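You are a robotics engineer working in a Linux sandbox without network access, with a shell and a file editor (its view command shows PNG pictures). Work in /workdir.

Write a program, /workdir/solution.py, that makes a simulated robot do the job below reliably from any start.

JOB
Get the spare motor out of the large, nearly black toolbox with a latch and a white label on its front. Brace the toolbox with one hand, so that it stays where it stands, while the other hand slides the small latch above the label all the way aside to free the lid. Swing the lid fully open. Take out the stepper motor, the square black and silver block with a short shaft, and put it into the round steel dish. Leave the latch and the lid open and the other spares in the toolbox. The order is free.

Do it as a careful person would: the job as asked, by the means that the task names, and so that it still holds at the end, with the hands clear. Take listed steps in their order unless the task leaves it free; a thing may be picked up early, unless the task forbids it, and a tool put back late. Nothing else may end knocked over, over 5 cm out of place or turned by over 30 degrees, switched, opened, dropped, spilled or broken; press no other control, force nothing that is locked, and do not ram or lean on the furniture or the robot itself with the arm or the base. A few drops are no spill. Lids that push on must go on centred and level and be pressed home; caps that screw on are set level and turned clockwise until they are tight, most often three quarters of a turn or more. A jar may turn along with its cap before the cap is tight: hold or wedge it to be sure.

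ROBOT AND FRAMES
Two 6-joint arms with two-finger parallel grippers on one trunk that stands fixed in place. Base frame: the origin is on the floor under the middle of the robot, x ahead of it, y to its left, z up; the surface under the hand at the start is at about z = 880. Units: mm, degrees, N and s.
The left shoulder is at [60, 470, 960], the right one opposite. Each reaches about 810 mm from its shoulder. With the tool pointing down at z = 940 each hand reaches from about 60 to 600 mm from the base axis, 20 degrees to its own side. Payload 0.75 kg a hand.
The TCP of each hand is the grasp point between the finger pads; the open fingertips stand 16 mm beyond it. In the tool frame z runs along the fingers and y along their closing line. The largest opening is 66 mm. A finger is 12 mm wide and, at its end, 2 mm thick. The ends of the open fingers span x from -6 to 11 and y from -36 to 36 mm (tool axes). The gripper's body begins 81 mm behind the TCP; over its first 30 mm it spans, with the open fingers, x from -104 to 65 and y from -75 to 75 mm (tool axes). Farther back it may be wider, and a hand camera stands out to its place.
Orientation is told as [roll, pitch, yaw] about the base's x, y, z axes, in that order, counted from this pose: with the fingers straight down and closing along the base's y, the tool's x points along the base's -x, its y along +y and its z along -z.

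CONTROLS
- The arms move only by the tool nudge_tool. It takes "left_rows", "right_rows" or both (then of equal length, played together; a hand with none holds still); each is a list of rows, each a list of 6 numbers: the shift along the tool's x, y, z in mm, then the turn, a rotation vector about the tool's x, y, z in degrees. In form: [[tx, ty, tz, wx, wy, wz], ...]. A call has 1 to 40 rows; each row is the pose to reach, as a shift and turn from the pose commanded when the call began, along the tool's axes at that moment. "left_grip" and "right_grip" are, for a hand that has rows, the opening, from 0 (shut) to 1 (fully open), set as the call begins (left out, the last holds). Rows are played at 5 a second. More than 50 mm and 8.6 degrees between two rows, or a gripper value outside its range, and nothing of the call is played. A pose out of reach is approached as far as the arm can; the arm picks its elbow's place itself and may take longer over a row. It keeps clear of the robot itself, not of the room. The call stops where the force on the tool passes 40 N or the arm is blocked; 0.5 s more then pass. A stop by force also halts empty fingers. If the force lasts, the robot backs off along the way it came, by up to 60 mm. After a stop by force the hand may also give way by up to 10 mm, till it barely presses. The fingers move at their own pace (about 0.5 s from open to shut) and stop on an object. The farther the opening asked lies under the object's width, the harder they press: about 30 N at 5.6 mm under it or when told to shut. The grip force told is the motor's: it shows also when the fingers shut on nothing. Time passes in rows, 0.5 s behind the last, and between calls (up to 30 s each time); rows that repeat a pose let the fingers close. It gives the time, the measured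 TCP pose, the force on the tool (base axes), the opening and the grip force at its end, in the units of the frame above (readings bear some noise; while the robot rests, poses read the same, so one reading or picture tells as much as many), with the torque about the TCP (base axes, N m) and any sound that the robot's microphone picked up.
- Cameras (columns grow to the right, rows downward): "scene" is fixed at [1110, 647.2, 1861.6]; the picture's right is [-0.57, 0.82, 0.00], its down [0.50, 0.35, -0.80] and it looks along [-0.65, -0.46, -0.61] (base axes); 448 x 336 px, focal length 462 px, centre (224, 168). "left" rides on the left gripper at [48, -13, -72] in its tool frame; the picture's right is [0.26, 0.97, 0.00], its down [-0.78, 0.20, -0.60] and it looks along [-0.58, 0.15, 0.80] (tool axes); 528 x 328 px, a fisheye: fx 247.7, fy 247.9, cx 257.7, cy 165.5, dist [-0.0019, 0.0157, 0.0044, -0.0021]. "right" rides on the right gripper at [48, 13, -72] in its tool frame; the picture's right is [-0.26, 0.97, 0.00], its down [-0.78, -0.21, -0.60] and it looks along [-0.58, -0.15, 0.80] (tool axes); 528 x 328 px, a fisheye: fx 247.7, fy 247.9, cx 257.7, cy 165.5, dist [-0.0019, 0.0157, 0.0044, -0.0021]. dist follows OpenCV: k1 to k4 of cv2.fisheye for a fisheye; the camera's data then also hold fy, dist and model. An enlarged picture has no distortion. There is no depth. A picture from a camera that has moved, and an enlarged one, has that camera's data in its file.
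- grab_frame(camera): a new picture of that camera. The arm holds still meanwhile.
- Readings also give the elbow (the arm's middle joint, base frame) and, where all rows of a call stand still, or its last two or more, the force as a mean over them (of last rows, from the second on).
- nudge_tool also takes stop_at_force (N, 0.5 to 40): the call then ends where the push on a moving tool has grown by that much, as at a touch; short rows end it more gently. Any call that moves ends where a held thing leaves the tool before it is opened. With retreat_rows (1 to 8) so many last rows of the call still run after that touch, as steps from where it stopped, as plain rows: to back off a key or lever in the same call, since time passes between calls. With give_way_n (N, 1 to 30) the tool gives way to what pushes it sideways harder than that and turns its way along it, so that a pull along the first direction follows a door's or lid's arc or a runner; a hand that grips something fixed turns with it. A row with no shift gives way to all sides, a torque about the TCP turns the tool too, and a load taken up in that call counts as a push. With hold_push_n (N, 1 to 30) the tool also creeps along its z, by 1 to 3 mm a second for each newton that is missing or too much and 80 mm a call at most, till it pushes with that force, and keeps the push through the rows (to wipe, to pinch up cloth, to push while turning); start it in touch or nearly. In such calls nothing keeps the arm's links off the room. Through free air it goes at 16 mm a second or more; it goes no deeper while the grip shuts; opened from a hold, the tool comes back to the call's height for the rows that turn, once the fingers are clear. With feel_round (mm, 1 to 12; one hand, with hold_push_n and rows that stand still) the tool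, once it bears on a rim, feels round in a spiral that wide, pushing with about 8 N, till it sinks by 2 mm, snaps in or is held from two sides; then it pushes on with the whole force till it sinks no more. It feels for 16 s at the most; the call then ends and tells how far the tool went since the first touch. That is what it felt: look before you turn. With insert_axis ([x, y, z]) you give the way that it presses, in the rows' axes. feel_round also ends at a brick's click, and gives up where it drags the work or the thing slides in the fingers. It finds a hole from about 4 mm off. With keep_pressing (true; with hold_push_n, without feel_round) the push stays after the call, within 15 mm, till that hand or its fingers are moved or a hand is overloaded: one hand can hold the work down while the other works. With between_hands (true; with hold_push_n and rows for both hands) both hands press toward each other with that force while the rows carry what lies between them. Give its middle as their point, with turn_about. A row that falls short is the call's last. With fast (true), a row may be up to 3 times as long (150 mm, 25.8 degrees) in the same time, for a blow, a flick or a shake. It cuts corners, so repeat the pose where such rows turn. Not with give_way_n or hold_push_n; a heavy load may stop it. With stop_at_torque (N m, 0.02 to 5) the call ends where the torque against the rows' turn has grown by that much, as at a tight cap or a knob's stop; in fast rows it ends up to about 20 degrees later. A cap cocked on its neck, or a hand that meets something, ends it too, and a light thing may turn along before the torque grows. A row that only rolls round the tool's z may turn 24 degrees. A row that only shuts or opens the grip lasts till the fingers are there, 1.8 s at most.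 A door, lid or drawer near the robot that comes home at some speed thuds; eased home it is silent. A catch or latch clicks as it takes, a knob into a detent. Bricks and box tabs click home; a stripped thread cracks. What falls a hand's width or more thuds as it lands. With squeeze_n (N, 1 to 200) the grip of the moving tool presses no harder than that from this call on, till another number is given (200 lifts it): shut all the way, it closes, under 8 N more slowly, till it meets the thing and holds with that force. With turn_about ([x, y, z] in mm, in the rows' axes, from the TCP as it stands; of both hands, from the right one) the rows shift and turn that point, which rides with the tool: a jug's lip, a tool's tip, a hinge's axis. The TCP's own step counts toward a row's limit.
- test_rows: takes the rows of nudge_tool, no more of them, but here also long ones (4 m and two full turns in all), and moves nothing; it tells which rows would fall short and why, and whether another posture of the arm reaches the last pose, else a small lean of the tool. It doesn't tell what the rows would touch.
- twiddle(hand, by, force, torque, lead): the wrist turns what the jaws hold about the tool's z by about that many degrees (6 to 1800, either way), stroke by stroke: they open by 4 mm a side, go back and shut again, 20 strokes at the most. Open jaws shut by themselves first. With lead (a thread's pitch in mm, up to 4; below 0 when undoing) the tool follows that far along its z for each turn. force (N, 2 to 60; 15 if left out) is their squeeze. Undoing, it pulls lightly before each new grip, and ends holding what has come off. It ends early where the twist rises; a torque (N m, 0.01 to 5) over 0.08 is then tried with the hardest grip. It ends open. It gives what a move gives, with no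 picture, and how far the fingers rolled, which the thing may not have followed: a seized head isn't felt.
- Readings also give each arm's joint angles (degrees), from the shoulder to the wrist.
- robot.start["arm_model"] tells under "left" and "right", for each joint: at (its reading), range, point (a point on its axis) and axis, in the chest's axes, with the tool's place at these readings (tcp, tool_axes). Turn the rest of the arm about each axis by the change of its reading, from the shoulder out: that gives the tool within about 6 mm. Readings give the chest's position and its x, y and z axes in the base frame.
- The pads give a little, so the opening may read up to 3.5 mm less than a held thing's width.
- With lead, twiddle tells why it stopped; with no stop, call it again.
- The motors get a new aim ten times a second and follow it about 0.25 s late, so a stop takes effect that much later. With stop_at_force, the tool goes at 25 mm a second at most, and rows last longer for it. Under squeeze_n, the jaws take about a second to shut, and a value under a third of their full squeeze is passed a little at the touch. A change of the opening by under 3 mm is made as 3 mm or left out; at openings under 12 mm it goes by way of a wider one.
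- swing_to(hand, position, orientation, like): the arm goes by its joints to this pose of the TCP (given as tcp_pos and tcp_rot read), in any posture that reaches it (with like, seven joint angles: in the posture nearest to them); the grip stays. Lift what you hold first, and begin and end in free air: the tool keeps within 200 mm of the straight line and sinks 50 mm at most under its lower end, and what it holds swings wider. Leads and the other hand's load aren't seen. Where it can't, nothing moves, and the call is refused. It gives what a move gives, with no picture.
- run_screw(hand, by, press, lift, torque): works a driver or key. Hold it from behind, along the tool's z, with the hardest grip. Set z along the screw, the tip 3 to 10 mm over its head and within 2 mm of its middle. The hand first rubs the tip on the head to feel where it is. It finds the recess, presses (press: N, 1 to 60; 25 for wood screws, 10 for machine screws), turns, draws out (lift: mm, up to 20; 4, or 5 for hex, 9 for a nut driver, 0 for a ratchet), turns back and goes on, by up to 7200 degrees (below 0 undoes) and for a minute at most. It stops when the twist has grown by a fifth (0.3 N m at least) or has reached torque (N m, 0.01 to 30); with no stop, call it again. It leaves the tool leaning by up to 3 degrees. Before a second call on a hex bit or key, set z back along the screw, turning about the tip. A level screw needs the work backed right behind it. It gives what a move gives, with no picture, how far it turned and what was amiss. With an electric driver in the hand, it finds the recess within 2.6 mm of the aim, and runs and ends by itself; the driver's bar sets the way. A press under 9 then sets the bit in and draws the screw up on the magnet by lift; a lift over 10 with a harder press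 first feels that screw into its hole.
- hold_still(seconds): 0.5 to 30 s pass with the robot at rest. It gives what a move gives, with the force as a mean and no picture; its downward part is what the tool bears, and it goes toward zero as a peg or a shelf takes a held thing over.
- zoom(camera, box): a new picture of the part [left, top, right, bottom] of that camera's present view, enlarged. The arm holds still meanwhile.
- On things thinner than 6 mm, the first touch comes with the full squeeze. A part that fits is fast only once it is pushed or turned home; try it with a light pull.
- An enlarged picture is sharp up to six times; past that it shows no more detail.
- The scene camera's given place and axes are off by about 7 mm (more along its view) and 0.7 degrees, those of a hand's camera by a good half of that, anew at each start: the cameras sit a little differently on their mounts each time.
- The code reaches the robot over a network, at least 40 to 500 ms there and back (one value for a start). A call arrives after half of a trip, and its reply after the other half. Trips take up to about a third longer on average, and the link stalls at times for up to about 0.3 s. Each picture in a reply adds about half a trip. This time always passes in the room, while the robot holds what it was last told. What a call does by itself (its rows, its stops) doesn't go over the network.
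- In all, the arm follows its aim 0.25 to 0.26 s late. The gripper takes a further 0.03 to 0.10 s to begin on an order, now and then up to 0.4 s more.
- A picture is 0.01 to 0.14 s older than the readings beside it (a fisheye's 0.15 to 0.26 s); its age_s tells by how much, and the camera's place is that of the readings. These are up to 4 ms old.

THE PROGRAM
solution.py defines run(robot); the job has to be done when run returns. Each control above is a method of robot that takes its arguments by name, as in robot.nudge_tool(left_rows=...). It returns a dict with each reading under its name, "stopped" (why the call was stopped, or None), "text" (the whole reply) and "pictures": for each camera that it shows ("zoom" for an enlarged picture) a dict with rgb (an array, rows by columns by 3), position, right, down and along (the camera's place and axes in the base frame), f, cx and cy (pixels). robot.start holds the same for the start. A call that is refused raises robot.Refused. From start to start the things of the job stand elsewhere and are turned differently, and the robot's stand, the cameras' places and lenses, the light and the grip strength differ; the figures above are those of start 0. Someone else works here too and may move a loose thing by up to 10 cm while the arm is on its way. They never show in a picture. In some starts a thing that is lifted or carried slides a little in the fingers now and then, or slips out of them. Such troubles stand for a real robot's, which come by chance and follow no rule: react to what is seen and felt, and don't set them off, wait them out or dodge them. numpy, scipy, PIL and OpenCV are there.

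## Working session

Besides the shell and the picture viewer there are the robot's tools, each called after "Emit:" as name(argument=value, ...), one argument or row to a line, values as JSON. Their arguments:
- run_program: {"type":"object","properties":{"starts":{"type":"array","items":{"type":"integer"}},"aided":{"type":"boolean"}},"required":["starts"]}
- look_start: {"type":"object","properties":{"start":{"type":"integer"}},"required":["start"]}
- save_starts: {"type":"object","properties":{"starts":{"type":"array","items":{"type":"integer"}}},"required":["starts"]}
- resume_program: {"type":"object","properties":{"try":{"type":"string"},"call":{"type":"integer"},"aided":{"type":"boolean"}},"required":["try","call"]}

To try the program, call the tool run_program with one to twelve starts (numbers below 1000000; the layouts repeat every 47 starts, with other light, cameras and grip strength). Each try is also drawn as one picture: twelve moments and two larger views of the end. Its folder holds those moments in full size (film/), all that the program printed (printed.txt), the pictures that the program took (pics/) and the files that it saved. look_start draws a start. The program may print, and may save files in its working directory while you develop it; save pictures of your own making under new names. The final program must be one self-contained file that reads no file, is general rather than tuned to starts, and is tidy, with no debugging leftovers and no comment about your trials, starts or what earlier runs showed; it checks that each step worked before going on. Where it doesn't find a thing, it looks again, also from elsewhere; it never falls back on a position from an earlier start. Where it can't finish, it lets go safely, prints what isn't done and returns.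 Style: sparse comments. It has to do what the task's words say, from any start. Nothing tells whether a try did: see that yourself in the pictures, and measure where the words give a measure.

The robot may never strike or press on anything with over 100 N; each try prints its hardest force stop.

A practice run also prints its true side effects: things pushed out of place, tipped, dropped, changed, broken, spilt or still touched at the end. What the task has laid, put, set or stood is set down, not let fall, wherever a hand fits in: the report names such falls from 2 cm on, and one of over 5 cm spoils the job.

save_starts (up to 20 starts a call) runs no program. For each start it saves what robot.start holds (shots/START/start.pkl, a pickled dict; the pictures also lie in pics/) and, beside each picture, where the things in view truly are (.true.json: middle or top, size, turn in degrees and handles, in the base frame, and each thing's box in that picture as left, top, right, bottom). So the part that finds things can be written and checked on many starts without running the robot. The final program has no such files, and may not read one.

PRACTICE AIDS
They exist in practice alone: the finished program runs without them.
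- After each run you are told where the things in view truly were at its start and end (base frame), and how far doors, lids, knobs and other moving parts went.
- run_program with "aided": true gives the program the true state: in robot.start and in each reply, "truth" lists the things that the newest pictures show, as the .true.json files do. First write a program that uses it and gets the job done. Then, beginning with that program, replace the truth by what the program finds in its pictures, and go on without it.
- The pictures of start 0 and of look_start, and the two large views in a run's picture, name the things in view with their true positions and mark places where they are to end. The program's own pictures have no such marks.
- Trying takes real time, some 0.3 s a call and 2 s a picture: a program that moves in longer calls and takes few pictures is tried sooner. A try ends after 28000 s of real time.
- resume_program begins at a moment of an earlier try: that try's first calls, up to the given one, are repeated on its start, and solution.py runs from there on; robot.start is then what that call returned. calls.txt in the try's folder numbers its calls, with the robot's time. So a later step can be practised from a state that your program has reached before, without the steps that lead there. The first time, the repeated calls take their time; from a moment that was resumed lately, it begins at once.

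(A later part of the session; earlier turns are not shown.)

```bash
cd /workdir && cat src/c_view.py src/d_hand.py
```

```text
# ---------------------------------------------------------------- pictures

def camera_pose(picture):
    axes = np.column_stack([picture["right"], picture["down"], picture["along"]])
    return pose(Rotation.from_matrix(axes).as_matrix(), picture["position"])


def pixel(picture, points):
    """Where points in the camera's own frame fall in its whole picture, fisheye or not."""
    p = np.asarray(points, float)
    off = np.hypot(p[..., 0], p[..., 1]) + 1e-9
    scale = np.arctan2(off, p[..., 2]) / off if picture.get("model") == "fisheye" else 1 / np.maximum(p[..., 2], 1)
    return p[..., :2] * (picture["f"] * scale)[..., None] + (picture["cx"], picture["cy"])


def ramp(value, low, high):
    return np.clip((value - low) / (high - low), 0, 1)


class View:
    """A picture without distortion, and the pose of the camera that took it."""

    def __init__(self, picture, camera):
        self.rgb = np.asarray(picture["rgb"]).astype(np.float32)
        self.f, self.centre = picture["f"], np.array([picture["cx"], picture["cy"]]) - 0.5
        self.camera = camera
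        self.size = np.array(self.rgb.shape[1::-1])
        self.light = cv2.GaussianBlur(self.rgb.mean(2), (0, 0), 0.8)
        self.tone = np.log(self.light + 12)
        soft = cv2.GaussianBlur(self.rgb, (0, 0), 1.2) + 8
        self.warmth = np.log(soft[..., 0] / soft[..., 2])
        self.hidden = np.zeros(self.light.shape, np.uint8)

    def project(self, points):
        p = (np.asarray(points, float) - self.camera[:3, 3]) @ self.camera[:3, :3]
        return self.centre + self.f * p[..., :2] / np.maximum(p[..., 2:], 1)

    def rays(self, uv):
        d = (np.asarray(uv, float) - self.centre) / self.f
        return np.concatenate([d, np.ones_like(d[..., :1])], -1) @ self.camera[:3, :3].T

    def on_level(self, uv, height):
        d = self.rays(uv)
        return self.camera[:3, 3] + d * (height - self.camera[2, 3]) / d[..., 2:]

    def scale(self, point):
        """Pixels to a millimetre at this point."""
        return self.f / max((point - self.camera[:3, 3]) @ self.camera[:3, 2], 1)

    def sample(self, image, uv):
        flat = np.asarray(uv, np.float32).reshape(-1, 2)
        padded = np.resize(flat, (-(-len(flat) // 1024), 1024, 2))
        values = cv2.remap(image, padded, None, cv2.INTER_LINEAR, borderMode=cv2.BORDER_REPLICATE)
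        return values.ravel()[:len(flat)].reshape(np.shape(uv)[:-1])

    def at(self, image, points, unseen):
        """What an image of this view holds at points in the room."""
        uv = self.project(points)
        return np.where(self.shows(uv), self.sample(image, uv), unseen)

    def against_wood(self):
        """Tone and warmth, counted from those of the bare table: the warm, bright part of the picture."""
        seen = self.hidden == 0
        tone, warmth = self.tone[seen], self.warmth[seen]
        bright = tone > np.percentile(tone, 97) - 0.6
        bare = bright & (warmth >= np.percentile(warmth[bright], 85) - 0.12)
        return self.tone - np.median(tone[bare]), self.warmth - np.median(warmth[bare])

    def woody(self):
        tone, warmth = self.against_wood
        return ramp(warmth, -0.2, -0.08) * ramp(tone, -0.8, -0.5)

    def glow(self):
        """Brightness, with what is greyer than wood toned down."""
        return self.light * np.exp(np.clip(self.against_wood[1], -0.4, 0))

    def silver(self):
        """Brightness, with what is greyer than wood toned up."""
        return self.light * np.exp(-2.5 * np.clip(self.against_wood[1], -0.25, 0.05))

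    def shows(self, uv):
        return ((uv > 1) & (uv < self.size - 2)).all(-1) & (self.sample(self.hidden, uv) == 0)

    def hide(self, points, margin=0):
        """Leave out what lies behind the convex hull of these points."""
        hull = cv2.convexHull(np.clip(self.project(points), -9000, 9000).round().astype(np.int32))
        cv2.fillConvexPoly(self.hidden, hull, 255)
        if margin:
            cv2.polylines(self.hidden, [hull], True, 255, 2 * int(margin))

    def normals(self, edges):
        """Picture points of model edges, and unit normals toward their brighter side."""
        uv = self.project(edges[:, 0])
        along = unit(self.project(edges[:, 0] + edges[:, 1]) - uv + 1e-9)
        normal = np.stack([-along[:, 1], along[:, 0]], -1)
        side = ((self.project(edges[:, 0] + edges[:, 2]) - uv) * normal).sum(-1)
        return uv, normal * np.where(side < 0, -1, 1)[:, None]

    def match(self, edges, reach, contrast, cue):
        """Look across each edge for a step up in the image named by cue; "relief" takes a step either way.
        Gives points, normals and which were found."""
        uv, normal = self.normals(edges)
        offsets = np.arange(-reach - 2, reach + 2.1, 0.5)
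        lines = uv[:, None] + offsets[:, None] * normal[:, None]
        profile = self.sample(self.light if cue == "relief" else getattr(self, cue), lines)
        step = profile[:, 6:] - profile[:, :-6]
        step = np.abs(step) if cue == "relief" else step
        offsets, rows = offsets[3:-3], np.arange(len(uv))
        relative = step / ((profile[:, 6:] + profile[:, :-6]) / 2 + 12)
        weight = self.shows(lines[:, 3:-3]) * (1 - 0.4 * (offsets / (reach + 1)) ** 2)
        k = 1 + np.argmax((np.sqrt(np.maximum(step, 0) * np.maximum(relative, 0)) * weight)[:, 1:-1], 1)
        a, b, c = step[rows, k - 1], step[rows, k], step[rows, k + 1]
        at = offsets[k] + 0.25 * np.clip((a - c) / np.minimum(a - 2 * b + c, -1e-6), -2, 2)
        found = (relative[rows, k] > contrast) & self.shows(uv) & (weight[rows, k] > 0)
        return uv + at[:, None] * normal, normal, found


def edge(a, b, brighter, count):
    """Samples of a straight edge: rows of point, direction and the way to its brighter side."""
    a, b = np.asarray(a, float), np.asarray(b, float)
    t = (np.arange(count) + 1.0)[:, None] / (count + 1)
    return np.stack([a + t * (b - a), np.tile(unit(b - a), (count, 1)), np.tile(unit(brighter), (count, 1))], 1)


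def outline(points, counts):
    """Edges of a flat polygon that is brighter than what is around it."""
    middle = np.mean(points, 0)
    return np.concatenate([edge(a, b, middle - (a + b) / 2, n) for a, b, n in zip(points, np.roll(points, -1, 0), counts)])


def circle(radius, height, count):
    out = np.array([heading(a) for a in np.linspace(0, 360, count, endpoint=False)])
    return np.stack([radius * out + height * Z, np.cross(Z, out), out], 1)


def cuboid_edges(low, high, spacing):
    """The twelve edges of a dark cuboid."""
    middle = np.add(low, high) / 2
    return np.concatenate([edge(a, b, np.sign((a + b) / 2 - middle), max(1, round(np.abs(b - a).max() / spacing)))
                           for a, b in itertools.combinations(corners(low, high), 2) if np.count_nonzero(a - b) == 1])


def moved(T, edges):
    out = edges @ T[:3, :3].T
    out[:, 0] += T[:3, 3]
    return out


def fit_edges(view, model, x, spread, reaches, contrast, within=1.5, cue="light"):
    """Fit the parameters of model(x) -> edges to the picture; spread is how far each may be from zero.
    Gives the parameters, and for each edge whether it shows and whether it lies on a step in the picture."""
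    x, prior = np.array(x, float), np.diag(1 / np.square(spread))
    for reach in reaches:
        target, normal, found = view.match(model(x), max(2, round(reach)), contrast, cue)
        if found.sum() < 6:
            break

        def misses(x):
            return ((view.project(model(x)[:, 0]) - target) * normal).sum(1)[found]

        for leeway in (0.9, 0.6, 0.4, 0.3):
            r = misses(x)
            J = np.stack([(misses(x + d) - r) / 0.01 for d in 0.01 * np.eye(len(x))], 1)
            w = 1 / (1 + (r / max(0.6, leeway * reach)) ** 2) ** 2 / max(1, reach / 3) ** 2
            x -= np.linalg.solve(J.T @ (w[:, None] * J) + prior, J.T @ (w * r) + prior @ x)
    edges = model(x)
    target, _, found = view.match(edges, round(2 * within), contrast, cue)
    uv = view.project(edges[:, 0])
    return x, view.shows(uv), found & (np.linalg.norm(target - uv, axis=1) < within)


def share(shown, good):
    return good.sum() / (shown.sum() + 0.3 * (~shown).sum() + 1)


def nudged(T, x):
    """A pose shifted by x[:3] and turned by x[3:] about its own origin."""
    return pose(turn(x[3:6]) @ T[:3, :3], T[:3, 3] + x[:3])


# ---------------------------------------------------------------- hands

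TIP_X, TIP_Z = 3.75, 16.0
TIP = np.array([TIP_X, 0, TIP_Z])
HAND_PARTS = (((-22, -75, -103), (22, 75, -72)), ((-32, -75, -101), (32, 75, -88)), ((-110, -25, -140), (-35, 25, -96)),
              ((38, -23, -92), (65, 23, -72)), ((-35, -35, -215), (35, 35, -103)))
LINK_RADIUS = 40.0
PARKED = np.array([0, -19, 91, 0, 109, 0.0])


def finger_section(back, side, opening=OPEN):
    """Corners of a finger's cross-section, so far behind its tip."""
    low, high = -1.3 - 0.339 * back, 8.8 + 0.205 * back + 0.4 * min(max(back - 50, 0), 20)
    inner, outer = opening / 2 + 0.09 * back, opening / 2 + min(1.6 + 0.424 * back, 27)
    return np.array([[x, side * y, TIP_Z - back] for x, y in ((low, inner), (high, inner), (high, outer), (low, outer))])


def finger_outline():
    parts = []
    for side in (-1, 1):
        tip, base = finger_section(0, side), finger_section(24, side)
        parts += [edge(tip[0], base[0], -X, 14), edge(tip[0], tip[1], Z, 10), edge(tip[2], base[2], X, 14)]
    return np.concatenate(parts)


def finger_hulls(opening):
    return [np.r_[finger_section(a, side, opening), finger_section(b, side, opening)]
            for side in (-1, 1) for a, b in ((0, 50), (50, 70), (70, 80))]


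@functools.lru_cache(None)
def hand_points(opening):
    points = [finger_section(back, side, opening) for side in (-1, 1) for back in range(0, 89, 4)]
    for low, high in HAND_PARTS:
        lattice = grid(*(np.linspace(a, b, int((b - a) / 18) + 2) for a, b in zip(low, high)))
        points.append(lattice[((lattice == low) | (lattice == high)).any(1)])
    return np.concatenate(points)


class Hand(Arm):
    """An arm with its gripper's shape and its camera."""

    def __init__(self, robot, name):
        super().__init__(robot, name)
        self.lens = robot.start["pictures"][name]
        self.camera = inv(self.reading) @ camera_pose(self.lens)
        self.calibrated, self.cargo = False, np.zeros((0, 3))
        free = np.zeros(self.lens["rgb"].shape[:2], np.uint8)
        free[1:-1, 20:-20] = 255
        for hull in finger_hulls(OPEN):
            between = np.concatenate([a + t * (hull - a) for a in hull for t in (0, 0.5)])
            cv2.fillConvexPoly(free, cv2.convexHull(pixel(self.lens, apply(inv(self.camera), between)).astype(np.int32)), 0)
        self.field = cv2.distanceTransform(free, cv2.DIST_L2, 3)

    def blocks(self, q=None):
        """The arm as obstacles."""
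        elbow, wrist, T = self.links(self.q if q is None else q)
        T, r = self.as_true(T), LINK_RADIUS
        reach = self.opening / 2
        parts = [block(T, low, high) for low, high in HAND_PARTS]
        parts += [block(T, (-14, -reach - 16, -20), (16, reach + 16, 16)), block(T, (-28, -reach - 27, -72), (31, reach + 27, -20))]
        for a, b in ((self.shoulder, elbow), (elbow, wrist)):
            along = unit(b - a)
            across = unit(np.cross(along, Z + 1e-3 * X))
            parts.append(block(pose(np.column_stack([along, across, np.cross(along, across)]), a), (-r, -r, -r), (310 + r, r, r)))
        return parts

    def clearance(self, q, obstacles, opening=None, behind=None):
        """Least distance from the obstacles and the table of the arm and its cargo, or of what lies behind the tips."""
        elbow, wrist, T = self.links(q)
        points = np.r_[hand_points(round(self.opening if opening is None else opening)), self.cargo]
        points = apply(self.as_true(T), points if behind is None else points[points[:, 2] < TIP_Z - behind])
        spine = elbow + np.linspace(0, 1, 9)[:, None] * (wrist - elbow)
        points, radius = np.r_[points, spine], np.r_[np.zeros(len(points)), np.full(len(spine), LINK_RADIUS)]
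        return (np.minimum(distances(points, obstacles), points[:, 2] - TABLE) - radius).min()

    def room(self, poses, obstacles, opening=None, behind=None):
        return min(self.clearance(self.posture(T), obstacles, opening, behind) for T in poses)

    def swing(self, a, b, pace):
        """Joint positions from a to b, eased at both ends."""
        far = sum(gap(self.fk(a + t * (b - a)), self.fk(a + (t + 0.25) * (b - a)))[0] for t in (0, 0.25, 0.5, 0.75))
        n = int(1.5 * max(far, 6 * np.abs(b - a).max()) / pace) + 2
        return [a + (b - a) * t * t * (3 - 2 * t) for t in np.arange(1, n + 1) / n]

    def travel(self, goal, obstacles, pace=40.0):
        """Go to a posture through free air, by way of raised ones if need be."""
        def raised(q, by):
            return q + by * np.array([0, -1, 0.25, 0, 0, 0])

        start = self.q
        ends = [self.clearance(q, obstacles) for q in (start, goal)]
        routes = [[raised(start, a)] * (a > 0) + [raised(goal, b)] * (b > 0)
                  for a, b in sorted(itertools.product((0, 12, 25, 45), repeat=2), key=sum)]
        routes += [[raised(start, a), PARKED, raised(goal, a)] for a in (12, 25)]
        for margin in (45, 30, 18):
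            for route in routes:
                stops = [start, *route, goal]
                path = [q for a, b in zip(stops, stops[1:]) for q in self.swing(a, b, pace)]
                tips = np.array([self.fk(q)[:3, 3] for q in path])
                needed = np.minimum(margin, np.minimum(*(end - 2 + 0.2 * np.linalg.norm(tips - self.fk(q)[:3, 3], axis=1)
                                                         for end, q in zip(ends, (start, goal)))))
                if all(self.clearance(q, obstacles) >= need for q, need in zip(path, needed)):
                    return self.drive(path)
        raise Failed(f"the {self.name} hand finds no free way")

    def hide_from(self, view):
        for frame, half in self.blocks():
            points = apply(inv(frame), corners(-half, half))
            if (apply(inv(view.camera), points)[:, 2] > 20).all():
                view.hide(points)

    def sees(self, tool, points):
        """How far inside the camera's free field, in pixels, the points lie with the tool at this pose."""
        uv = pixel(self.lens, apply(inv(tool @ self.camera), points))
        u, v = np.clip(uv, 0, np.array(self.field.shape[::-1]) - 1).astype(int).T
        return self.field[v, u].min()

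    def look(self, points, margin=0.15, hide=True):
        """An enlarged picture of these points."""
        camera = self.tool @ self.camera
        uv = pixel(self.lens, apply(inv(camera), points))
        size = np.array(self.lens["rgb"].shape[1::-1])
        middle, half = (uv.max(0) + uv.min(0)) / 2, np.maximum(np.ptp(uv, axis=0) * (0.5 + margin), 44)
        low = np.clip(middle - half, 0, size - 88)
        high = np.clip(middle + half, low + 88, size)
        reply = self.robot.zoom(camera=self.name, box=[float(v) for v in (*low, *high)])
        view = View(reply["pictures"]["zoom"], camera)
        for hull in (finger_hulls(self.width) + [self.cargo] * bool(len(self.cargo))) * hide:
            view.hide(apply(self.tool, hull), 3 + view.f / 150)
        if DEBUG: keep(self, view, reply)
        return view

    def look_around(self):
        return self.look(apply(self.tool @ self.camera, [[-200, -70, 100], [200, 70, 100]]), 0)

    def calibrate(self):
        """Find where the camera sits on its mount from the open fingertips, seen against the table."""
        outline = finger_outline()
        view = self.look(apply(self.tool, outline[:, 0]), 0.2, hide=False)
        view.camera = self.camera
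        uv, normal = view.normals(outline)
        guesses = grid(range(-10, 11), range(-10, 11), range(-10, 11, 2)) @ self.camera[:3, :3].T
        uv = view.project(outline[::2, 0] - guesses[:, None])
        step = view.sample(view.tone, uv + 4 * normal[::2]) - view.sample(view.tone, uv - 4 * normal[::2])
        start = np.r_[guesses[np.clip(step, -0.3, 0.6).sum(1).argmax()], 0, 0, 0]
        x, _, good = fit_edges(view, lambda x: moved(self.camera @ inv(nudged(self.camera, x)), outline),
                               start, [5, 5, 5, 0.1, 0.1, 0.1], (8, 4, 2), 0.3)
        if DEBUG: print('calib', self.name, x[:3].round(1), good.reshape(2, -1).mean(1))
        if good.reshape(2, -1).mean(1).min() > 0.85:
            self.camera, self.calibrated = nudged(self.camera, x), True
```

```bash
cd /workdir && cat src/e_things.py src/f_motor.py src/x1.py src/x2.py
```

```text
# ---------------------------------------------------------------- the toolbox (x along it, front toward -y)

BODY = ((-115, -63, 0), (115, 67, 88))
LID = ((-115, -63, 88), (115, 67, 105))
LID_OUTLINE = ((-115, -63, 88), (115, 67, 98))
WALLS = (((-115, -63, 0), (-112, 67, 88)), ((112, -63, 0), (115, 67, 88)), ((-115, -63, 0), (115, -60, 88)),
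         ((-115, 64, 0), (115, 67, 88)), ((-7, -63, 0), (-3, 67, 66)))
FLOOR = 3.0
FITTINGS = ((-86, -78, 73), (37, -63, 96))
HINGE = np.array([0, 69.6, 88])
LABEL = np.array([[-35, -63.2, 53.6], [35, -63.2, 53.6], [35, -63.2, 33.6], [-35, -63.2, 33.6]])
LATCH_HALF, LATCH_TRAVEL, LID_OPEN = 11.0, 26.0, 96.0
BENCH = grid(np.arange(180, 760, 12), np.arange(-450, 560, 12), [TABLE])
PRINTER = block(pose(), (630, -900, TABLE), (1100, -190, 1260))  # with the sweep of its door
REVERSED = flat_pose(0, 4, 180, 0)


def near(T, reach, step=12):
    offsets = grid(np.arange(-reach, reach + 1, step), np.arange(-reach, reach + 1, step), [0])
    return (*T[:2, 3], TABLE) + offsets[np.linalg.norm(offsets, axis=1) <= reach + step / 2]


def lid_pose(angle):
    return placed(turn(-angle * X), HINGE, HINGE)


def box_edges(lid, spacing):
    return np.r_[cuboid_edges(*BODY, spacing), moved(lid_pose(lid), cuboid_edges(*LID_OUTLINE, spacing))]


def box_corners(lid):
    return np.r_[corners(*BODY), apply(lid_pose(lid), corners(*LID))]


def silhouette(view, box, lid):
    edges = box_edges(lid, 9)
    solids = [block(np.eye(4), *BODY), block(lid_pose(lid), *LID_OUTLINE)]
    return edges[~blocked(apply(inv(box), view.camera[:3, 3]), edges[:, 0] + 1.5 * edges[:, 2], solids)]


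def search_box(view, lid, places, yaws):
    """The likeliest poses of a dark shape like the toolbox, best first."""
    tone = view.against_wood[0]
    unlike = np.maximum(view.woody, ramp(tone, -0.3, 0))
    edges = box_edges(lid, 55) if lid else cuboid_edges(BODY[0], LID_OUTLINE[1], 45)
    core = grid(np.linspace(-90, 90, 5), (-38, 0, 42), (30, 70))
    places = places[view.at(unlike, places + 50 * Z, 0) < 0.8]
    found = []
    for yaw in yaws * bool(len(places)):
        R = turn(yaw * Z)
        inside, outside, middle = (view.at(unlike, places[:, None] + points @ R.T, unseen) for points, unseen in
                                   ((edges[:, 0] - 11 * edges[:, 2], 0.1), (edges[:, 0] + 13 * edges[:, 2], 0), (core, 0.2)))
        score = (outside * (1 - inside)).mean(1) - 0.8 * inside.mean(1) - 0.5 * middle.mean(1)
        found += [(score[k], flat_pose(*places[k, :2], yaw)) for k in np.argsort(-score)[:3]]
    best = []
    for _, box in sorted(found, key=lambda item: -item[0]):
        if all(gap(box, other)[0] > 40 or abs(wrap(yaw_of(box) - yaw_of(other), 180)) > 25 for other in best):
            best.append(box)
    return best[:3]


def fit_box(view, box, lid):
    """Fit the toolbox's outline. Gives the share of the outline that is seen and fits, and the pose."""
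    middle = pose(p=(0, 0, 60))
    start, x, scale = box @ middle, np.zeros(6), view.scale(box[:3, 3])
    for reaches in ((28, 20), (14, 9), (6, 4)):
        edges = moved(inv(middle), silhouette(view, nudged(start, x) @ inv(middle), lid))
        x, shown, good = fit_edges(view, lambda x: moved(nudged(start, x), edges), x, [40, 40, 20, 1.2, 1.2, 10],
                                   scale * np.array(reaches), 0.18, max(1.5, 3 * scale), "glow")
    return share(shown, good), nudged(start, x) @ inv(middle)


def fit_body(view, box, lid, pivot):
    """Fit the outline of the open toolbox's body, given the true height of a point in it."""
    start, x, scale = pose(box[:3, :3], pivot), np.zeros(6), view.scale(pivot)
    solids, edges = [block(box, *BODY), block(box @ lid_pose(lid), *LID)], moved(box, cuboid_edges(*BODY, 4))
    clear = [~blocked(view.camera[:3, 3], edges[:, 0] + d * edges[:, 2], solids) for d in (1.5, 7)]
    edges = moved(inv(start), edges[clear[0] & clear[1]])
    x, shown, good = fit_edges(view, lambda x: moved(nudged(start, x), edges), x, [12, 12, 0.05, 0.12, 0.12, 4],
                               scale * np.array([13, 9, 5, 3, 2]), 0.18, max(1.5, 1.5 * scale), "glow")
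    return good.sum() / (shown.sum() + 8), nudged(start, x) @ inv(start) @ box


def find_box(view, lid, places, yaws):
    fits = [fit_box(view, box, lid) for box in search_box(view, lid, places, list(yaws))]
    return max(fits, key=lambda fit: fit[0], default=(0.0, None))


def levelled(view, seen):
    """Turn the view's camera so that a thing seen in it stands level. Gives the thing's pose on the table."""
    fix = placed(turn(np.degrees(np.cross(seen[:3, 2], Z))), view.camera[:3, 3], view.camera[:3, 3])
    seen = fix @ seen
    view.camera = shifted(fix @ view.camera, (TABLE - seen[2, 3]) * Z)
    return flat_pose(*seen[:2, 3], yaw_of(seen))


def label_evidence(view, box):
    """Above zero where the label is seen in its place, below where it should be and is not."""
    middle = apply(box, LABEL.mean(0))
    on, beside = (view.at(view.tone, apply(box, grid(xs, [-63], (40, 44, 48))), np.nan)
                  for xs in (np.arange(-24, 25, 8), (-85, -70, -55, 55, 70, 85)))
    if unit(view.camera[:3, 3] - middle) @ -box[:3, 1] < 0.2 or np.isnan(on).mean() > 0.3 or np.isnan(beside).mean() > 0.6:
        return 0.0
    return np.nanpercentile(on, 70) - np.nanmedian(beside) - 0.55


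def find_label(view, box):
    """The toolbox's pose as its label shows it, or None."""
    want = view.project(apply(box, LABEL))
    area = cv2.contourArea(want.astype(np.float32))
    low, high = np.percentile(view.tone, [10, 99.5])
    quads = []
    for level in (0.3, 0.45, 0.6, 0.75, 0.88):
        bright = ((view.tone > low + level * (high - low)) & (view.hidden == 0)).astype(np.uint8)
        for contour in cv2.findContours(bright, cv2.RETR_LIST, cv2.CHAIN_APPROX_SIMPLE)[0]:
            hull = cv2.convexHull(contour)
            if len(hull) >= 4 and 0.4 * area < cv2.contourArea(contour) < 2.5 * area:
                quad = cv2.approxPolyN(hull, 4).reshape(-1, 2).astype(float)
                quads += [np.roll(q, k, 0) for q in (quad, quad[::-1]) for k in range(4) if len(q) == 4]
    quads.sort(key=lambda q: np.abs(q - q.mean(0) - want + want.mean(0)).mean())
    middle = LABEL.mean(0)
    label, shape = box @ pose(p=middle), LABEL - middle
    edges = outline(shape, (24, 12, 24, 12))
    starts = [least_squares(lambda x: np.r_[(view.project(apply(nudged(label, x), shape)) - quad).ravel(), x[3:] / 3], np.zeros(6)).x
              for quad in quads[:4]]
    for x, reaches in [(x, (6, 3, 2)) for x in starts] + [(np.zeros(6), (24, 12, 6, 3, 2))]:
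        x, shown, good = fit_edges(view, lambda x: moved(nudged(label, x), edges), x, [200, 200, 200, 8, 8, 8], reaches, 0.25)
        if good.sum() > 0.88 * shown.sum() and min(side.sum() for side in np.split(good, (24, 36, 60))) >= 3:
            return nudged(label, x) @ pose(p=-middle)
    return None


def latch_scores(view, box, offsets):
    def at(image, points):
        return view.at(image, apply(box, offsets[:, None, None] * X + points), np.nan)

    score = 0
    for x, y, low, high in ((-11, -73.5, 74, 94), (11, -73.5, 74, 94), (-11, -69.5, 78, 91), (-2.2, -73.5, 76, 90), (-2.2, -78.5, 76, 90),
                            (2.2, -78.5, 76, 90)):
        line = grid([x], [y], np.arange(low, high))
        aside = 1.5 * X / np.linalg.norm(np.diff(view.project(apply(box, [line[0], line[0] + X])), axis=0))
        score += np.minimum(np.abs(np.nan_to_num(at(view.tone, line + aside) - at(view.tone, line - aside)).mean(1)), 0.2)
    for z in (73, 94.5):
        line = grid(np.arange(-10, 11), [-73.5], [z])
        score += np.minimum(np.abs(np.nan_to_num(at(view.tone, line + 1.5 * Z) - at(view.tone, line - 1.5 * Z))), 0.25).mean(1)
    face = at(view.tone / 2 - 2 * view.warmth, np.r_[grid(np.arange(-10, 11), [-73.5], np.arange(75, 96, 2)), grid([-11], [-72, -71], np.arange(75, 95))])
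    return score + np.nan_to_num(np.clip(face - np.nanmedian(face), -0.3, 0.3)).mean(1)


def latch_offset(view, box):
    """How far the latch stands aside, from the edges of its paler, bluer plate and of its thumb ridge."""
    offsets = np.arange(-2, LATCH_TRAVEL + 3, 0.25)
    return offsets[latch_scores(view, box, offsets).argmax()]


# ---------------------------------------------------------------- the dish

DISH_RADIUS, DISH_HEIGHT = 75.0, 42.0


def find_dish(view, places):
    """A grey round thing with the dish's rim. Gives the share of the rim that fits, and the dish's place."""
    tone, warmth = view.against_wood
    steel = ramp(-warmth, 0.06, 0.22) * ramp(tone, -1.0, -0.6)
    inside = np.concatenate([circle(r, DISH_HEIGHT, n)[:, 0] for r, n in ((20, 6), (42, 12), (62, 18))])
    around = circle(DISH_RADIUS + 17, DISH_HEIGHT, 24)[:, 0]
    score = view.at(steel, places[:, None] + inside, 0.3).mean(1) - 1.3 * view.at(steel, places[:, None] + around, 0.2).mean(1)
    rim, fits = circle(DISH_RADIUS - 0.5, DISH_HEIGHT, 72), [(0.0, None)]
    for _ in range(3):
        place = places[score.argmax()]
        if score.max() < 0.25:
            break
        score[np.linalg.norm(places - place, axis=1) < 50] = 0
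        start, scale = pose(p=place), view.scale(place)
        x, shown, good = fit_edges(view, lambda x: moved(nudged(start, x), rim), np.zeros(6), [40, 40, 6, 1, 1, 0.1],
                                   scale * np.array([14, 8, 4, 2]), 0.08, max(1.5, 2.5 * scale), "relief")
        fits.append((share(shown, good), nudged(start, x)))
    return max(fits, key=lambda fit: fit[0])


# ---------------------------------------------------------------- the motor (origin in its face, z along its shaft)

MOTOR = ((-17.5, -17.5, -36), (17.5, 17.5, 0))
MOTOR_HULL = np.r_[corners(*MOTOR), [[0, 0, 22]]]
MOTOR_MIDDLE = np.array([0, 0, -18.0])


def face_edges(count):
    return np.concatenate([moved(pose(turn(a * Z)), edge((17.3, -15, 0), (17.3, 15, 0), -X, count)) for a in (0, 90, 180, 270)])


def search_face(view, places):
    """The likeliest poses of the motor's silver face at these places, best first."""
    shine, edges, found = np.log(view.silver + 12), face_edges(5), []
    for yaw in range(0, 90, 9):
        R = turn(yaw * Z)
        inside, outside = (view.at(shine, places[:, None] + (edges[:, 0] + d * edges[:, 2]) @ R.T, np.nan) for d in (3, -3))
        sides = np.nan_to_num(np.clip(inside - outside, -0.3, 0.6), nan=0.1).reshape(-1, 4, 5).mean(2)
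        score = sides.mean(1) + sides.min(1)
        found += [(score[k], pose(R, places[k])) for k in np.argsort(-score)[:4]]
    best = []
    for _, face in sorted(found, key=lambda item: -item[0]):
        if all(gap(face, other)[0] > 12 for other in best):
            best.append(face)
    return best[:4]


def fit_face(view, face):
    edges, scale = face_edges(16), view.scale(face[:3, 3])
    x, shown, good = fit_edges(view, lambda x: moved(nudged(face, x), edges), np.zeros(6), [12, 12, 12, 1.0, 1.0, 8],
                               scale * np.array([4, 2.5, 1.2, 0.8]), 0.15, max(1.5, 0.5 * scale), "silver")
    return share(shown, good), nudged(face, x)


def find_motor(view, floors):
    """The motor standing at one of these places. Gives the share of its face's outline that fits, and its pose."""
    return max((fit_face(view, face) for face in search_face(view, floors + 36 * Z)), key=lambda fit: fit[0])

DEBUG=True
LOG=[];KEPT=[];JOB=None;STAGE=['start']
np.set_printoptions(suppress=True,precision=2,linewidth=170)
def describe(R):
    z=R[:,2];az=math.degrees(math.atan2(z[1],z[0]));dip=math.degrees(math.asin(np.clip(-z[2],-1,1)))
    return round(az),round(dip),round(rotvec(aimed(az,dip).T@R)[2])
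def log(h,reply):
    LOG.append((h.name,h.q,h.ik(h.aim,h.q),h.lead.copy(),h.force,reply[h.name+'_ft_torque'],reply['stopped']))
    if reply['stopped'] or 'short' in reply['text'] or reply.get('sound'): print('REPLY',reply['text'][:300].replace('\n',' '))
def keep(h,view,reply):
    KEPT.append(dict(stage=STAGE[0],hand=h.name if h else 'scene',pic=reply['pictures'].get('zoom') or reply['pictures']['scene'],camera=view.camera,hidden=view.hidden.copy(),tool=h.tool if h else None,reading=h.reading if h else None,width=h.width if h else None,truth=reply.get('truth'),box=JOB.box,dish=JOB.dish,lid=JOB.lid,qs=[k.q for k in JOB.hands]))
def stage(s): STAGE[0]=s;print('==',s)
def dump():
    import pickle,zlib
    for k in KEPT:
        k['pic']=dict(k['pic']);k['pic']['rgb']=cv2.imencode('.png',np.asarray(k['pic']['rgb']))[1];k['hidden']=cv2.imencode('.png',k['hidden'])[1]
    pickle.dump(KEPT,open('kept.pkl','wb'));pickle.dump(LOG,open('log.pkl','wb'))
def run(robot):
    import io,contextlib,traceback
    buf=io.StringIO()
    with contextlib.redirect_stdout(buf):
        try: go(robot)
        except Exception as e: traceback.print_exc(file=buf);err=repr(e)
        else: err='ok'
        finally: dump()
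    open('out.txt','w').write(buf.getvalue());print(err)
def known():
    T={}
    for k in KEPT: T.update({t['name']:t for t in k['truth'] or []})
    return T
def check(j):
    T=known();c=T['spares case'];print('SURVEY box err',(j.box[:2,3]-c['centre'][:2]).round(),round(wrap(yaw_of(j.box)-c['yaw'])),'dish',(j.dish[:2,3]-T['steel parts dish']['centre'][:2]).round(),'lid',j.lid,T['spares case lid']['now'])
def go(robot):
    global JOB
    j=JOB=Fetcher(robot)
    for h in j.hands: j.calibrate(h)
    stage('survey');j.survey([0]);check(j)
    j.slide_latch()
    j.open_lid()
    stage('survey2');j.survey([96,84,66,45,24,0]);check(j)
    stage('inside');j.look_into_box()
    for _ in range(2):
        j.pick();j.put()
        stage('check');dish=j.in_dish()
        try: j.look_at_table(j.middle(),100)
        except Lost as e: print(e)
        if dish: break
```

```bash
cd /workdir && cat src/g_job.py
```

```text
# ---------------------------------------------------------------- the bench

LOOKOUTS = ((250, 270, 45), (200, 340, 30), (250, 230, 62), (330, 330, 50))  # camera x, y to its own side, azimuth


class Lost(Failed):
    pass


def tight(room, least, ample):
    return math.inf if room < least else 4 * max(0.0, (ample - room) / (ample - least)) ** 2


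class Bench:
    """Both hands, and what is known of the things before them."""

    def __init__(self, robot):
        self.robot = robot
        self.hands = self.right, self.left = Hand(robot, "right"), Hand(robot, "left")
        self.box = self.dish = None
        self.lid, self.setbacks, self.views = 0.0, 0, []
        self.chance = np.random.default_rng(0)

    def other(self, hand):
        return self.left if hand is self.right else self.right

    def box_blocks(self, hollow=False):
        if self.box is None:
            return []
        return [*(block(self.box, *part) for part in (*(WALLS if hollow else [BODY]), FITTINGS)), block(self.box @ lid_pose(self.lid), *LID)]

    def dish_blocks(self):
        if self.dish is None:
            return []
        r = DISH_RADIUS
        return [block(self.dish @ pose(turn(a * Z)), (-r, -r / 2, 0), (r, r / 2, DISH_HEIGHT)) for a in (0, 45, 90, 135)]

    def around(self):
        return [PRINTER, *self.dish_blocks()]

    def obstacles(self, hand):
        return self.box_blocks() + self.around() + self.other(hand).blocks()

    def cheapest(self, options, extra, what):
        """Of (cost, plan) pairs, the plan whose cost and further cost, dearer to reckon, sum least.
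        After setbacks the costs are shaken, so that another way gets its turn."""
        shake = 0.7 * max(0, self.setbacks - 1)
        best = (math.inf, None)
        for cost, plan in sorted(((cost + shake * self.chance.random(), plan) for cost, plan in options), key=lambda option: option[0]):
            if cost >= best[0]:
                break
            best = min(best, (cost + extra(plan), plan), key=lambda option: option[0])
        if DEBUG: print('plan', what, round(best[0], 1))
        if best[1] is None:
            raise Failed(f"found no way {what}")
        return best[1]

    def go(self, hand, target, pace=40.0):
        goal = hand.posture(target)
        if goal is None:
            raise Failed(f"the {hand.name} hand cannot reach")
        hand.travel(goal, self.obstacles(hand), pace)

    def park(self, hand):
        if np.abs(hand.q - PARKED).max() > 5:
            hand.travel(PARKED, self.obstacles(hand))

    def look(self, hand, points, margin):
        view = hand.look(points, margin)
        self.other(hand).hide_from(view)
        return view

    def scene_view(self):
        reply = self.robot.grab_frame(camera="scene")
        view = View(reply["pictures"]["scene"], camera_pose(reply["pictures"]["scene"]))
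        for hand in self.hands:
            hand.hide_from(view)
        if DEBUG: keep(None, view, reply)
        return view

    def anchor(self, hand, view, known, seen):
        """Take the hand's true pose from where it sees a thing whose pose is known."""
        tool = known @ inv(seen) @ hand.tool
        far, angle = gap(tool, hand.reading)
        if DEBUG: print('  anchor', hand.name, (tool - hand.tool)[:3, 3].round(1), rotvec(tool[:3, :3] @ hand.tool[:3, :3].T).round(1), round(far), round(angle))
        if far > 60 or angle > 14:
            raise Lost("a thing is no longer where it was")
        hand.locate(tool)
        view.camera = hand.tool @ hand.camera

    def calibrate(self, hand):
        for change in (0, 22, -22):
            if not hand.calibrated:
                if change:
                    hand.travel(PARKED + (change, 0, 0, 0, 0, 0), self.obstacles(hand))
                hand.calibrate()

    # ---- finding the toolbox and the dish

    def sight_box(self, view, hand, lids):
        """The toolbox as one camera has it: share of its outline that fits, pose, lid angle, best view."""
        if self.box is None or lids == [0]:
            places, yaws = BENCH, range(0, 180, 8)
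        else:
            places, yaws = near(self.box, 150), yaw_of(self.box) + np.arange(-40, 41, 8)
        quality, box, lid = max(((*find_box(view, lid, places, yaws), lid) for lid in lids), key=lambda fit: fit[0])
        if quality > 0.45 and hand:
            view = self.look(hand, apply(box, box_corners(lid)), 0.15)
            quality, box, lid = max(((*fit_box(view, box, a), a) for a in lids if abs(a - lid) < 25), key=lambda fit: fit[0])
        if DEBUG: print('  sight', hand and hand.name, round(quality, 2), lid, box is not None and (box[:3, 3].round(), round(yaw_of(box))))
        return quality, box, lid, view

    def settle_box(self, sightings):
        quality, best, lid, _ = max(sightings, key=lambda sighting: sighting[0])
        if quality < 0.65:
            return False
        boxes, label = [], 0.0
        for quality, box, _, view in sightings:
            if quality > 0.6 and gap(box, best)[0] < 80 and abs(wrap(yaw_of(box) - yaw_of(best), 180)) < 15:
                box = levelled(view, box if box[:3, 0] @ best[:3, 0] > 0 else box @ REVERSED)
                boxes.append(box)
                label += label_evidence(view, box) - label_evidence(view, box @ REVERSED)
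        box = functools.reduce(lambda a, b: blend(a, b, 0.5), boxes)
        if DEBUG: print('  label', round(label, 1), len(boxes))
        if lid == 0 and abs(label) < 0.4:
            return False
        self.box, self.lid = box @ REVERSED if lid == 0 and label < 0 else box, lid
        return True

    def sight_dish(self, view, hand):
        quality, dish = find_dish(view, BENCH[distances(BENCH, self.box_blocks()) > 45])
        if quality > 0.3 and hand:
            view = self.look(hand, apply(dish, circle(DISH_RADIUS, DISH_HEIGHT, 8)[:, 0]), 0.5)
            view.hide(apply(self.box, corners(BODY[0], LID[1])))
            quality, dish = find_dish(view, near(dish, 40, 6))
        if DEBUG: print('  dish', hand and hand.name, round(quality, 2), dish is not None and dish[:3, 3].round())
        return quality, dish

    def survey(self, lids):
        """Find the toolbox, with its lid at one of these angles, and the dish."""
        for x, y, azimuth in LOOKOUTS:
            for hand in self.hands:
                hand.locate(hand.reading)
                hand.opening = OPEN
                self.go(hand, placed(aimed(azimuth * hand.side, 62), hand.camera[:3, 3], (x, 30 - y * hand.side, 1300)))
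            self.views = [(hand.look_around(), hand) for hand in self.hands]
            sightings = [self.sight_box(view, hand, lids) for view, hand in self.views]
            if not self.settle_box(sightings) and not self.settle_box(sightings + [self.sight_box(self.scene_view(), None, lids)]):
                continue
            dishes = [self.sight_dish(view, hand) for view, hand in self.views]
            if max(quality for quality, _ in dishes) < 0.7:
                dishes.append(self.sight_dish(self.scene_view(), None))
            quality, dish = max(dishes, key=lambda fit: fit[0])
            if quality > 0.6:
                self.dish = flat_pose(*np.mean([d[:2, 3] for q, d in dishes if q > 0.55 and gap(d, dish)[0] < 70], 0), 0)
                return
        raise Failed("did not find both the toolbox and the dish")

    def viewpoint(self, hands, points, eyes):
        """A hand and its pose from which these points show; eyes are (cost, place of the camera)."""
        options = []
        for hand, (cost, eye) in itertools.product(hands, eyes):
            for aside, dip, roll in itertools.product((-40, 0, 40), (30, 45, 60, 75, 90), range(-135, 136, 45)):
                T = placed(aimed(hand.bearing(eye) + aside, dip, roll), hand.camera[:3, 3], eye)
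                effort = hand.effort([T])
                if effort < math.inf:
                    options.append((cost + effort + tight(hand.sees(T, points), 2, 30) + (roll / 150) ** 2 + (aside / 80) ** 2, (hand, T)))
        things = self.box_blocks() + self.around()
        return self.cheapest(options, lambda plan: tight(plan[0].room([plan[1]], things), 35, 70), "to get a view")


# ---------------------------------------------------------------- latch and lid

LATCH_TIP = np.array([-1.3, OPEN / 2, TIP_Z])
LATCH_LINE = np.array([0, -68.0, 79.0])
BRACE_FORCE = 21.0
BRACE_STANCES = [(dip, 0) for dip in (56, 64, 72)] + list(itertools.product((12, 20, 29, 37, 46), (-90, 90)))
OVERLOAD = 33.0


def lowest_tip(R):
    """The opening and the point of the tool to press with: both tips together, or the back of the lower one.
    The fingers' narrow sides are slippery."""
    if abs(R[2, 1]) < 0.1:
        return 0.0, TIP
    return OPEN, TIP - np.sign(R[2, 1]) * (OPEN / 2 + 1) * Y


class Brace:
    """A hand that presses on the lid and meets a push from the side."""

    def __init__(self, hand, tip):
        self.hand, self.tip, self.rest = hand, tip, hand.q
        self.press, self.counter = 0.0, np.zeros(3)

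    def apply(self):
        while True:
            try:
                self.hand.hold(self.rest, self.hand.give(self.rest, self.tip) @ (self.counter - self.press * Z))
                if np.linalg.norm(self.hand.force) < OVERLOAD or self.press < 10:
                    return
            except Stopped:
                if self.press < 10:
                    raise
            self.press -= 3

    def bear_down(self):
        self.press = 8.0
        self.apply()
        self.rest = self.hand.q
        for _ in range(3):
            if np.linalg.norm(self.hand.force) < OVERLOAD - 6:
                self.press += (BRACE_FORCE - 8) / 3
                self.apply()
        if DEBUG: print('   bear', round(self.press), self.hand.force, self.drift().round(1))
        self.rest = self.hand.q

    def drift(self):
        return apply(self.hand.fk(self.hand.q), self.tip) - apply(self.hand.fk(self.rest), self.tip)

    def meet(self, push, direction):
        counter = -direction * np.clip(0.55 * push + 0.7 * max(0.0, self.drift() @ direction - 0.7), 0, 12) * (push > 0)
        if np.linalg.norm(counter - self.counter) > 1.0:
            self.counter = counter
            self.apply()


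class Opener(Bench):
    def at(self, R, tool_point, box_point):
        return self.box @ placed(R, tool_point, box_point)

    def facing(self, R, box_point, distance, aside=0.0):
        """A pose that has this point of the toolbox in the camera's free field."""
        return self.at(R, np.array([48 - 0.24 * distance, aside, distance - 72]), box_point)

    def fix_on_label(self, hand, margin=0.35):
        view = hand.look(apply(self.box, np.r_[LABEL, corners((-14, -74, 73), (40, -63, 96))]), margin)
        seen = find_label(view, self.box)
        if seen is None:
            raise Lost("the label is not where it was")
        self.anchor(hand, view, self.box, seen)
        return view

    def fix_on_outline(self, hand):
        view = self.look(hand, apply(self.box, box_corners(self.lid)), 0.25)
        quality, seen = find_box(view, self.lid, near(self.box, 60, 10), yaw_of(self.box) + np.arange(-12, 13, 4))
        if DEBUG: print('  outline', round(quality, 2))
        if quality < 0.5:
            raise Lost("the toolbox is not where it was")
        self.anchor(hand, view, self.box, seen)
        return view

    # ---- latch

    def on_latch(self, R, x, out=0.0):
        return self.at(R, LATCH_TIP, LATCH_LINE + (x, -out, 0))

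    def latch_poses(self, R):
        return [self.facing(R, (5, -63, 48), 215), self.facing(R, (12, -66, 60), 150), self.on_latch(R, -28), self.on_latch(R, 18)]

    def brace_poses(self, stance, spot):
        R = aimed(*stance)
        on_lid = [self.at(R, lowest_tip(R)[1], spot + off) for off in (30 * Z - 30 * R[:, 2], 0, -12 * Z)]
        return [self.facing(aimed(stance[0], max(stance[1], 30)), (spot[0] / 3, 0, 70), 310), *on_lid]

    def brace_options(self, hand):
        options = []
        for x, y in itertools.product((-102, -75, -50, -25, 0, 25, 50, 75, 102), (-42, -20, 0, 25, 51)):
            spot = np.array([x, y, LID[1][2]])
            straight = hand.bearing(apply(self.box, spot)) - yaw_of(self.box)
            overhang = max(0.0, 290 - apply(self.box, spot)[0])
            for aside, (dip, roll) in itertools.product((-32, -16, 0, 16, 32), BRACE_STANCES):
                stance = (straight + aside, dip, roll)
                cost = (x / 120) ** 2 + ((y + 70) / 45) ** 2 + (aside / 45) ** 2 + ((dip - 62) / 30) ** 2 + (overhang / 15) ** 2
                options.append((cost + hand.effort(self.brace_poses(stance, spot)), (stance, spot)))
        return [option for option in options if option[0] < math.inf]

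    def plan_latch(self):
        braces = {hand: self.brace_options(hand) for hand in self.hands}
        options, along = [], self.box[:3, 0]
        for hand, azimuth, dip in itertools.product(self.hands, range(22, 87, 7), (12, 18, 25, 31, 37, 44)):
            R = aimed(azimuth, dip)
            cost = hand.effort(self.latch_poses(R)) + ((azimuth - 76) / 25) ** 2 + ((dip - 37) / 14) ** 2
            if cost < math.inf:
                reading = np.linalg.norm(hand.drag(hand.posture(self.on_latch(R, 15)), along) + 10 * along)
                cost += (max(0.0, reading - 27) / 4) ** 2 + min((cost for cost, _ in braces[self.other(hand)]), default=math.inf)
                options.append((cost, (hand, R)))
        hand, R = self.cheapest(options, lambda plan: tight(plan[0].room(self.latch_poses(plan[1]), self.around(), OPEN), 6, 35),
                                "to the latch")
        brace = self.other(hand)
        busy = self.around() + [b for T in self.latch_poses(R) for b in hand.blocks(hand.posture(T))]

        def crowding(plan):
            poses, opening = self.brace_poses(*plan), lowest_tip(aimed(*plan[0]))[0]
            return (tight(brace.room(poses[:3], busy, opening), 18, 45)
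                    + tight(brace.room(poses[2:3], self.box_blocks(), opening, behind=60), 5, 18))

        return hand, R, brace, *self.cheapest(braces[brace], crowding, "to brace the toolbox")

    def push_latch(self, hand, R, brace, offset):
        """Push in short steps, harder as needed, until the latch is at its end; the bracing hand pushes back."""
        along, start = self.box[:3, 0], offset - LATCH_HALF
        hand.move(self.on_latch(R, start - 19, 14))
        hand.settle(self.on_latch(R, start - 17, 1.5), 2.0, 6)
        for back in (13, 9, 5):
            hand.move(self.on_latch(R, start - back, 0.5), pace=5)
        idle = hand.felt(LATCH_TIP, along)
        softness = 1000 * np.radians(hand.give(hand.q, LATCH_TIP) @ along) @ hand.levers(hand.q, LATCH_TIP) @ along
        step = np.clip(1.8 * softness, 1.1, 2.2)
        place, push, sliding, stuck = apply(inv(self.box) @ hand.tool, LATCH_TIP), 0.0, [], 0
        if DEBUG: print('  latch start', place.round(1), round(idle, 1), round(softness, 2))
        for _ in range(70):
            hand.move(self.on_latch(R, place[0] + step), pace=20, load=hand.give(hand.q, LATCH_TIP) @ along * (push + 0.3))
            before, place = place, apply(inv(self.box) @ hand.tool, LATCH_TIP)
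            push = max(0.1, hand.felt(LATCH_TIP, along) - idle)
            brace.meet(push, along)
            if DEBUG: print('   latch', place.round(1), round(push, 1), hand.force.round(), 'brace', round(brace.drift() @ along, 1), round(-brace.counter @ along, 1), round(brace.press), round(np.linalg.norm(brace.hand.force)))
            stuck = stuck + 1 if place[0] - before[0] < 0.4 * step else 0
            if not stuck and place[0] > start + 5:
                sliding.append(push)
            beyond = place[0] - brace.drift() @ along - (LATCH_TRAVEL - LATCH_HALF)
            home = beyond > -2.5 and stuck and push > np.median(sliding or [0]) + (2.5 if stuck == 1 else 1.2)
            if home or beyond > 6 or push > 24 or np.linalg.norm(hand.force) > OVERLOAD + 4:
                break
        for left in (0.6, 0.25):
            hand.move(self.on_latch(R, place[0] - 1), pace=20, load=hand.give(hand.q, LATCH_TIP) @ along * push * left)
            brace.meet(push * left * (left > 0.5), along)
        hand.move(self.on_latch(R, place[0] - 9, 1), self.on_latch(R, place[0] - 14, 25), pace=6)

    def slide_latch(self):
        hand, R, helper, stance, spot = self.plan_latch()
        if DEBUG: stage('latch'); print('latch', hand.name, describe(R), 'brace', np.round(stance), spot)
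        far, close = self.latch_poses(R)[:2]
        lookout, above, on_lid, _ = self.brace_poses(stance, spot)
        self.go(helper, lookout)
        self.go(hand, far)
        self.fix_on_label(hand, 0.6)
        self.fix_on_outline(helper)
        hand.move(close)
        self.fix_on_label(hand)
        helper.opening, tip = lowest_tip(aimed(*stance))
        self.go(helper, above, 25)
        try:
            if not helper.touch_down(on_lid, 20):
                raise Lost("the bracing hand did not meet the lid")
            brace = Brace(helper, tip)
            brace.bear_down()
            for pushes_left in (3, 2, 1, 0):
                offset = latch_offset(self.fix_on_label(hand), self.box)
                if DEBUG: print('  offset', offset); stage('latched')
                if offset > LATCH_TRAVEL - 1.3 or not pushes_left:
                    break
                with contextlib.suppress(Stopped):
                    self.push_latch(hand, R, brace, offset)
                brace.meet(0.0, X)
                hand.move(close)
        finally:
            helper.hold(helper.q)
            helper.move(shifted(helper.tool, 15 * Z), above, pace=10)
            hand.move(far)
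        helper.opening = OPEN
        self.park(helper)
        if offset < LATCH_TRAVEL - 2.5:
            raise Failed("the latch is not all the way aside")

    # ---- lid

    def under_lid(self, R, angle, lid_point):
        """A pose with the lower fingertip, by its corner nearest to the toolbox, at a point of the lid."""
        tip = np.array([TIP_X + 5 * np.clip(R[1, 0] / 0.15, -1, 1), -np.sign(R[2, 1]) * OPEN / 2, TIP_Z])
        return self.at(R, tip, apply(lid_pose(angle), lid_point))

    def lid_poses(self, R, x):
        aside, label = -np.sign(R[2, 1]) * OPEN / 2, LABEL.mean(0)
        return [self.facing(R, label, 235, 1.6 * aside), self.facing(R, label, 180, 1.2 * aside), self.under_lid(R, 0, (x, -64, 82)),
                *(self.under_lid(R, angle, (x, -45, z)) for angle, z in ((22, 78), (60, 88), (LID_OPEN + 2, 88)))]

    def plan_lid(self):
        options = []
        for hand, azimuth, dip, roll, x in itertools.product(self.hands, range(34, 147, 8), (8, 14, 20, 26), (-90, 90), (-48, -60, -72)):
            R = aimed(azimuth, dip, roll)
            cost = hand.effort(self.lid_poses(R, x)) + ((azimuth - 90) / 30) ** 2 + ((dip - 18) / 10) ** 2 + ((x + 56) / 20) ** 2
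            options.append((cost, (hand, R, x)))
        return self.cheapest(options, lambda plan: tight(plan[0].room(self.lid_poses(*plan[1:])[:3], self.around(), OPEN), 8, 30),
                             "to the lid's lip")

    def open_lid(self):
        """Raise the lid by its lip, then reach under it and push it over to its stop."""
        hand, R, x = self.plan_lid()
        if DEBUG: stage('lid'); print('lid', hand.name, describe(R), x)
        far, close = self.lid_poses(R, x)[:2]
        self.park(self.other(hand))
        self.go(hand, far)
        self.fix_on_label(hand, 0.6)
        hand.move(close)
        self.fix_on_label(hand)

        def at(angle, y, z):
            return self.under_lid(R, angle, (x, y, z))

        start = max(self.lid - 6, 0)
        try:
            hand.move(at(start, -92, 82))
            if start < 20:
                hand.settle(at(start, -73, 82), pace=8)
                hand.settle(at(start, -64, 82), pace=4)
                hand.move(*[at(angle, -64, 90) for angle in np.arange(start, 25, 2)], pace=4, load=0)
                hand.move(at(24, -66, 76), pace=6)
                start = 22
            hand.move(at(start, -45, 78), pace=6)
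            hand.move(*[at(angle, -45, 88) for angle in np.arange(start + 2, 90, 3)], pace=7)
            hand.move(*[at(angle, -45, 88) for angle in (90, 92, 94, LID_OPEN, LID_OPEN + 1.5)], pace=3, load=0)
            if DEBUG: print('   lid end', apply(inv(self.box @ lid_pose(96)) @ hand.tool @ inv(at(96, -45, 88)) @ self.box @ lid_pose(96), (x, -45, 88)).round(1))
            self.lid = LID_OPEN
        finally:
            hand.move(shifted(hand.tool, -20 * self.box[:3, 1]), shifted(hand.tool, -70 * self.box[:3, 1]), pace=10)
```

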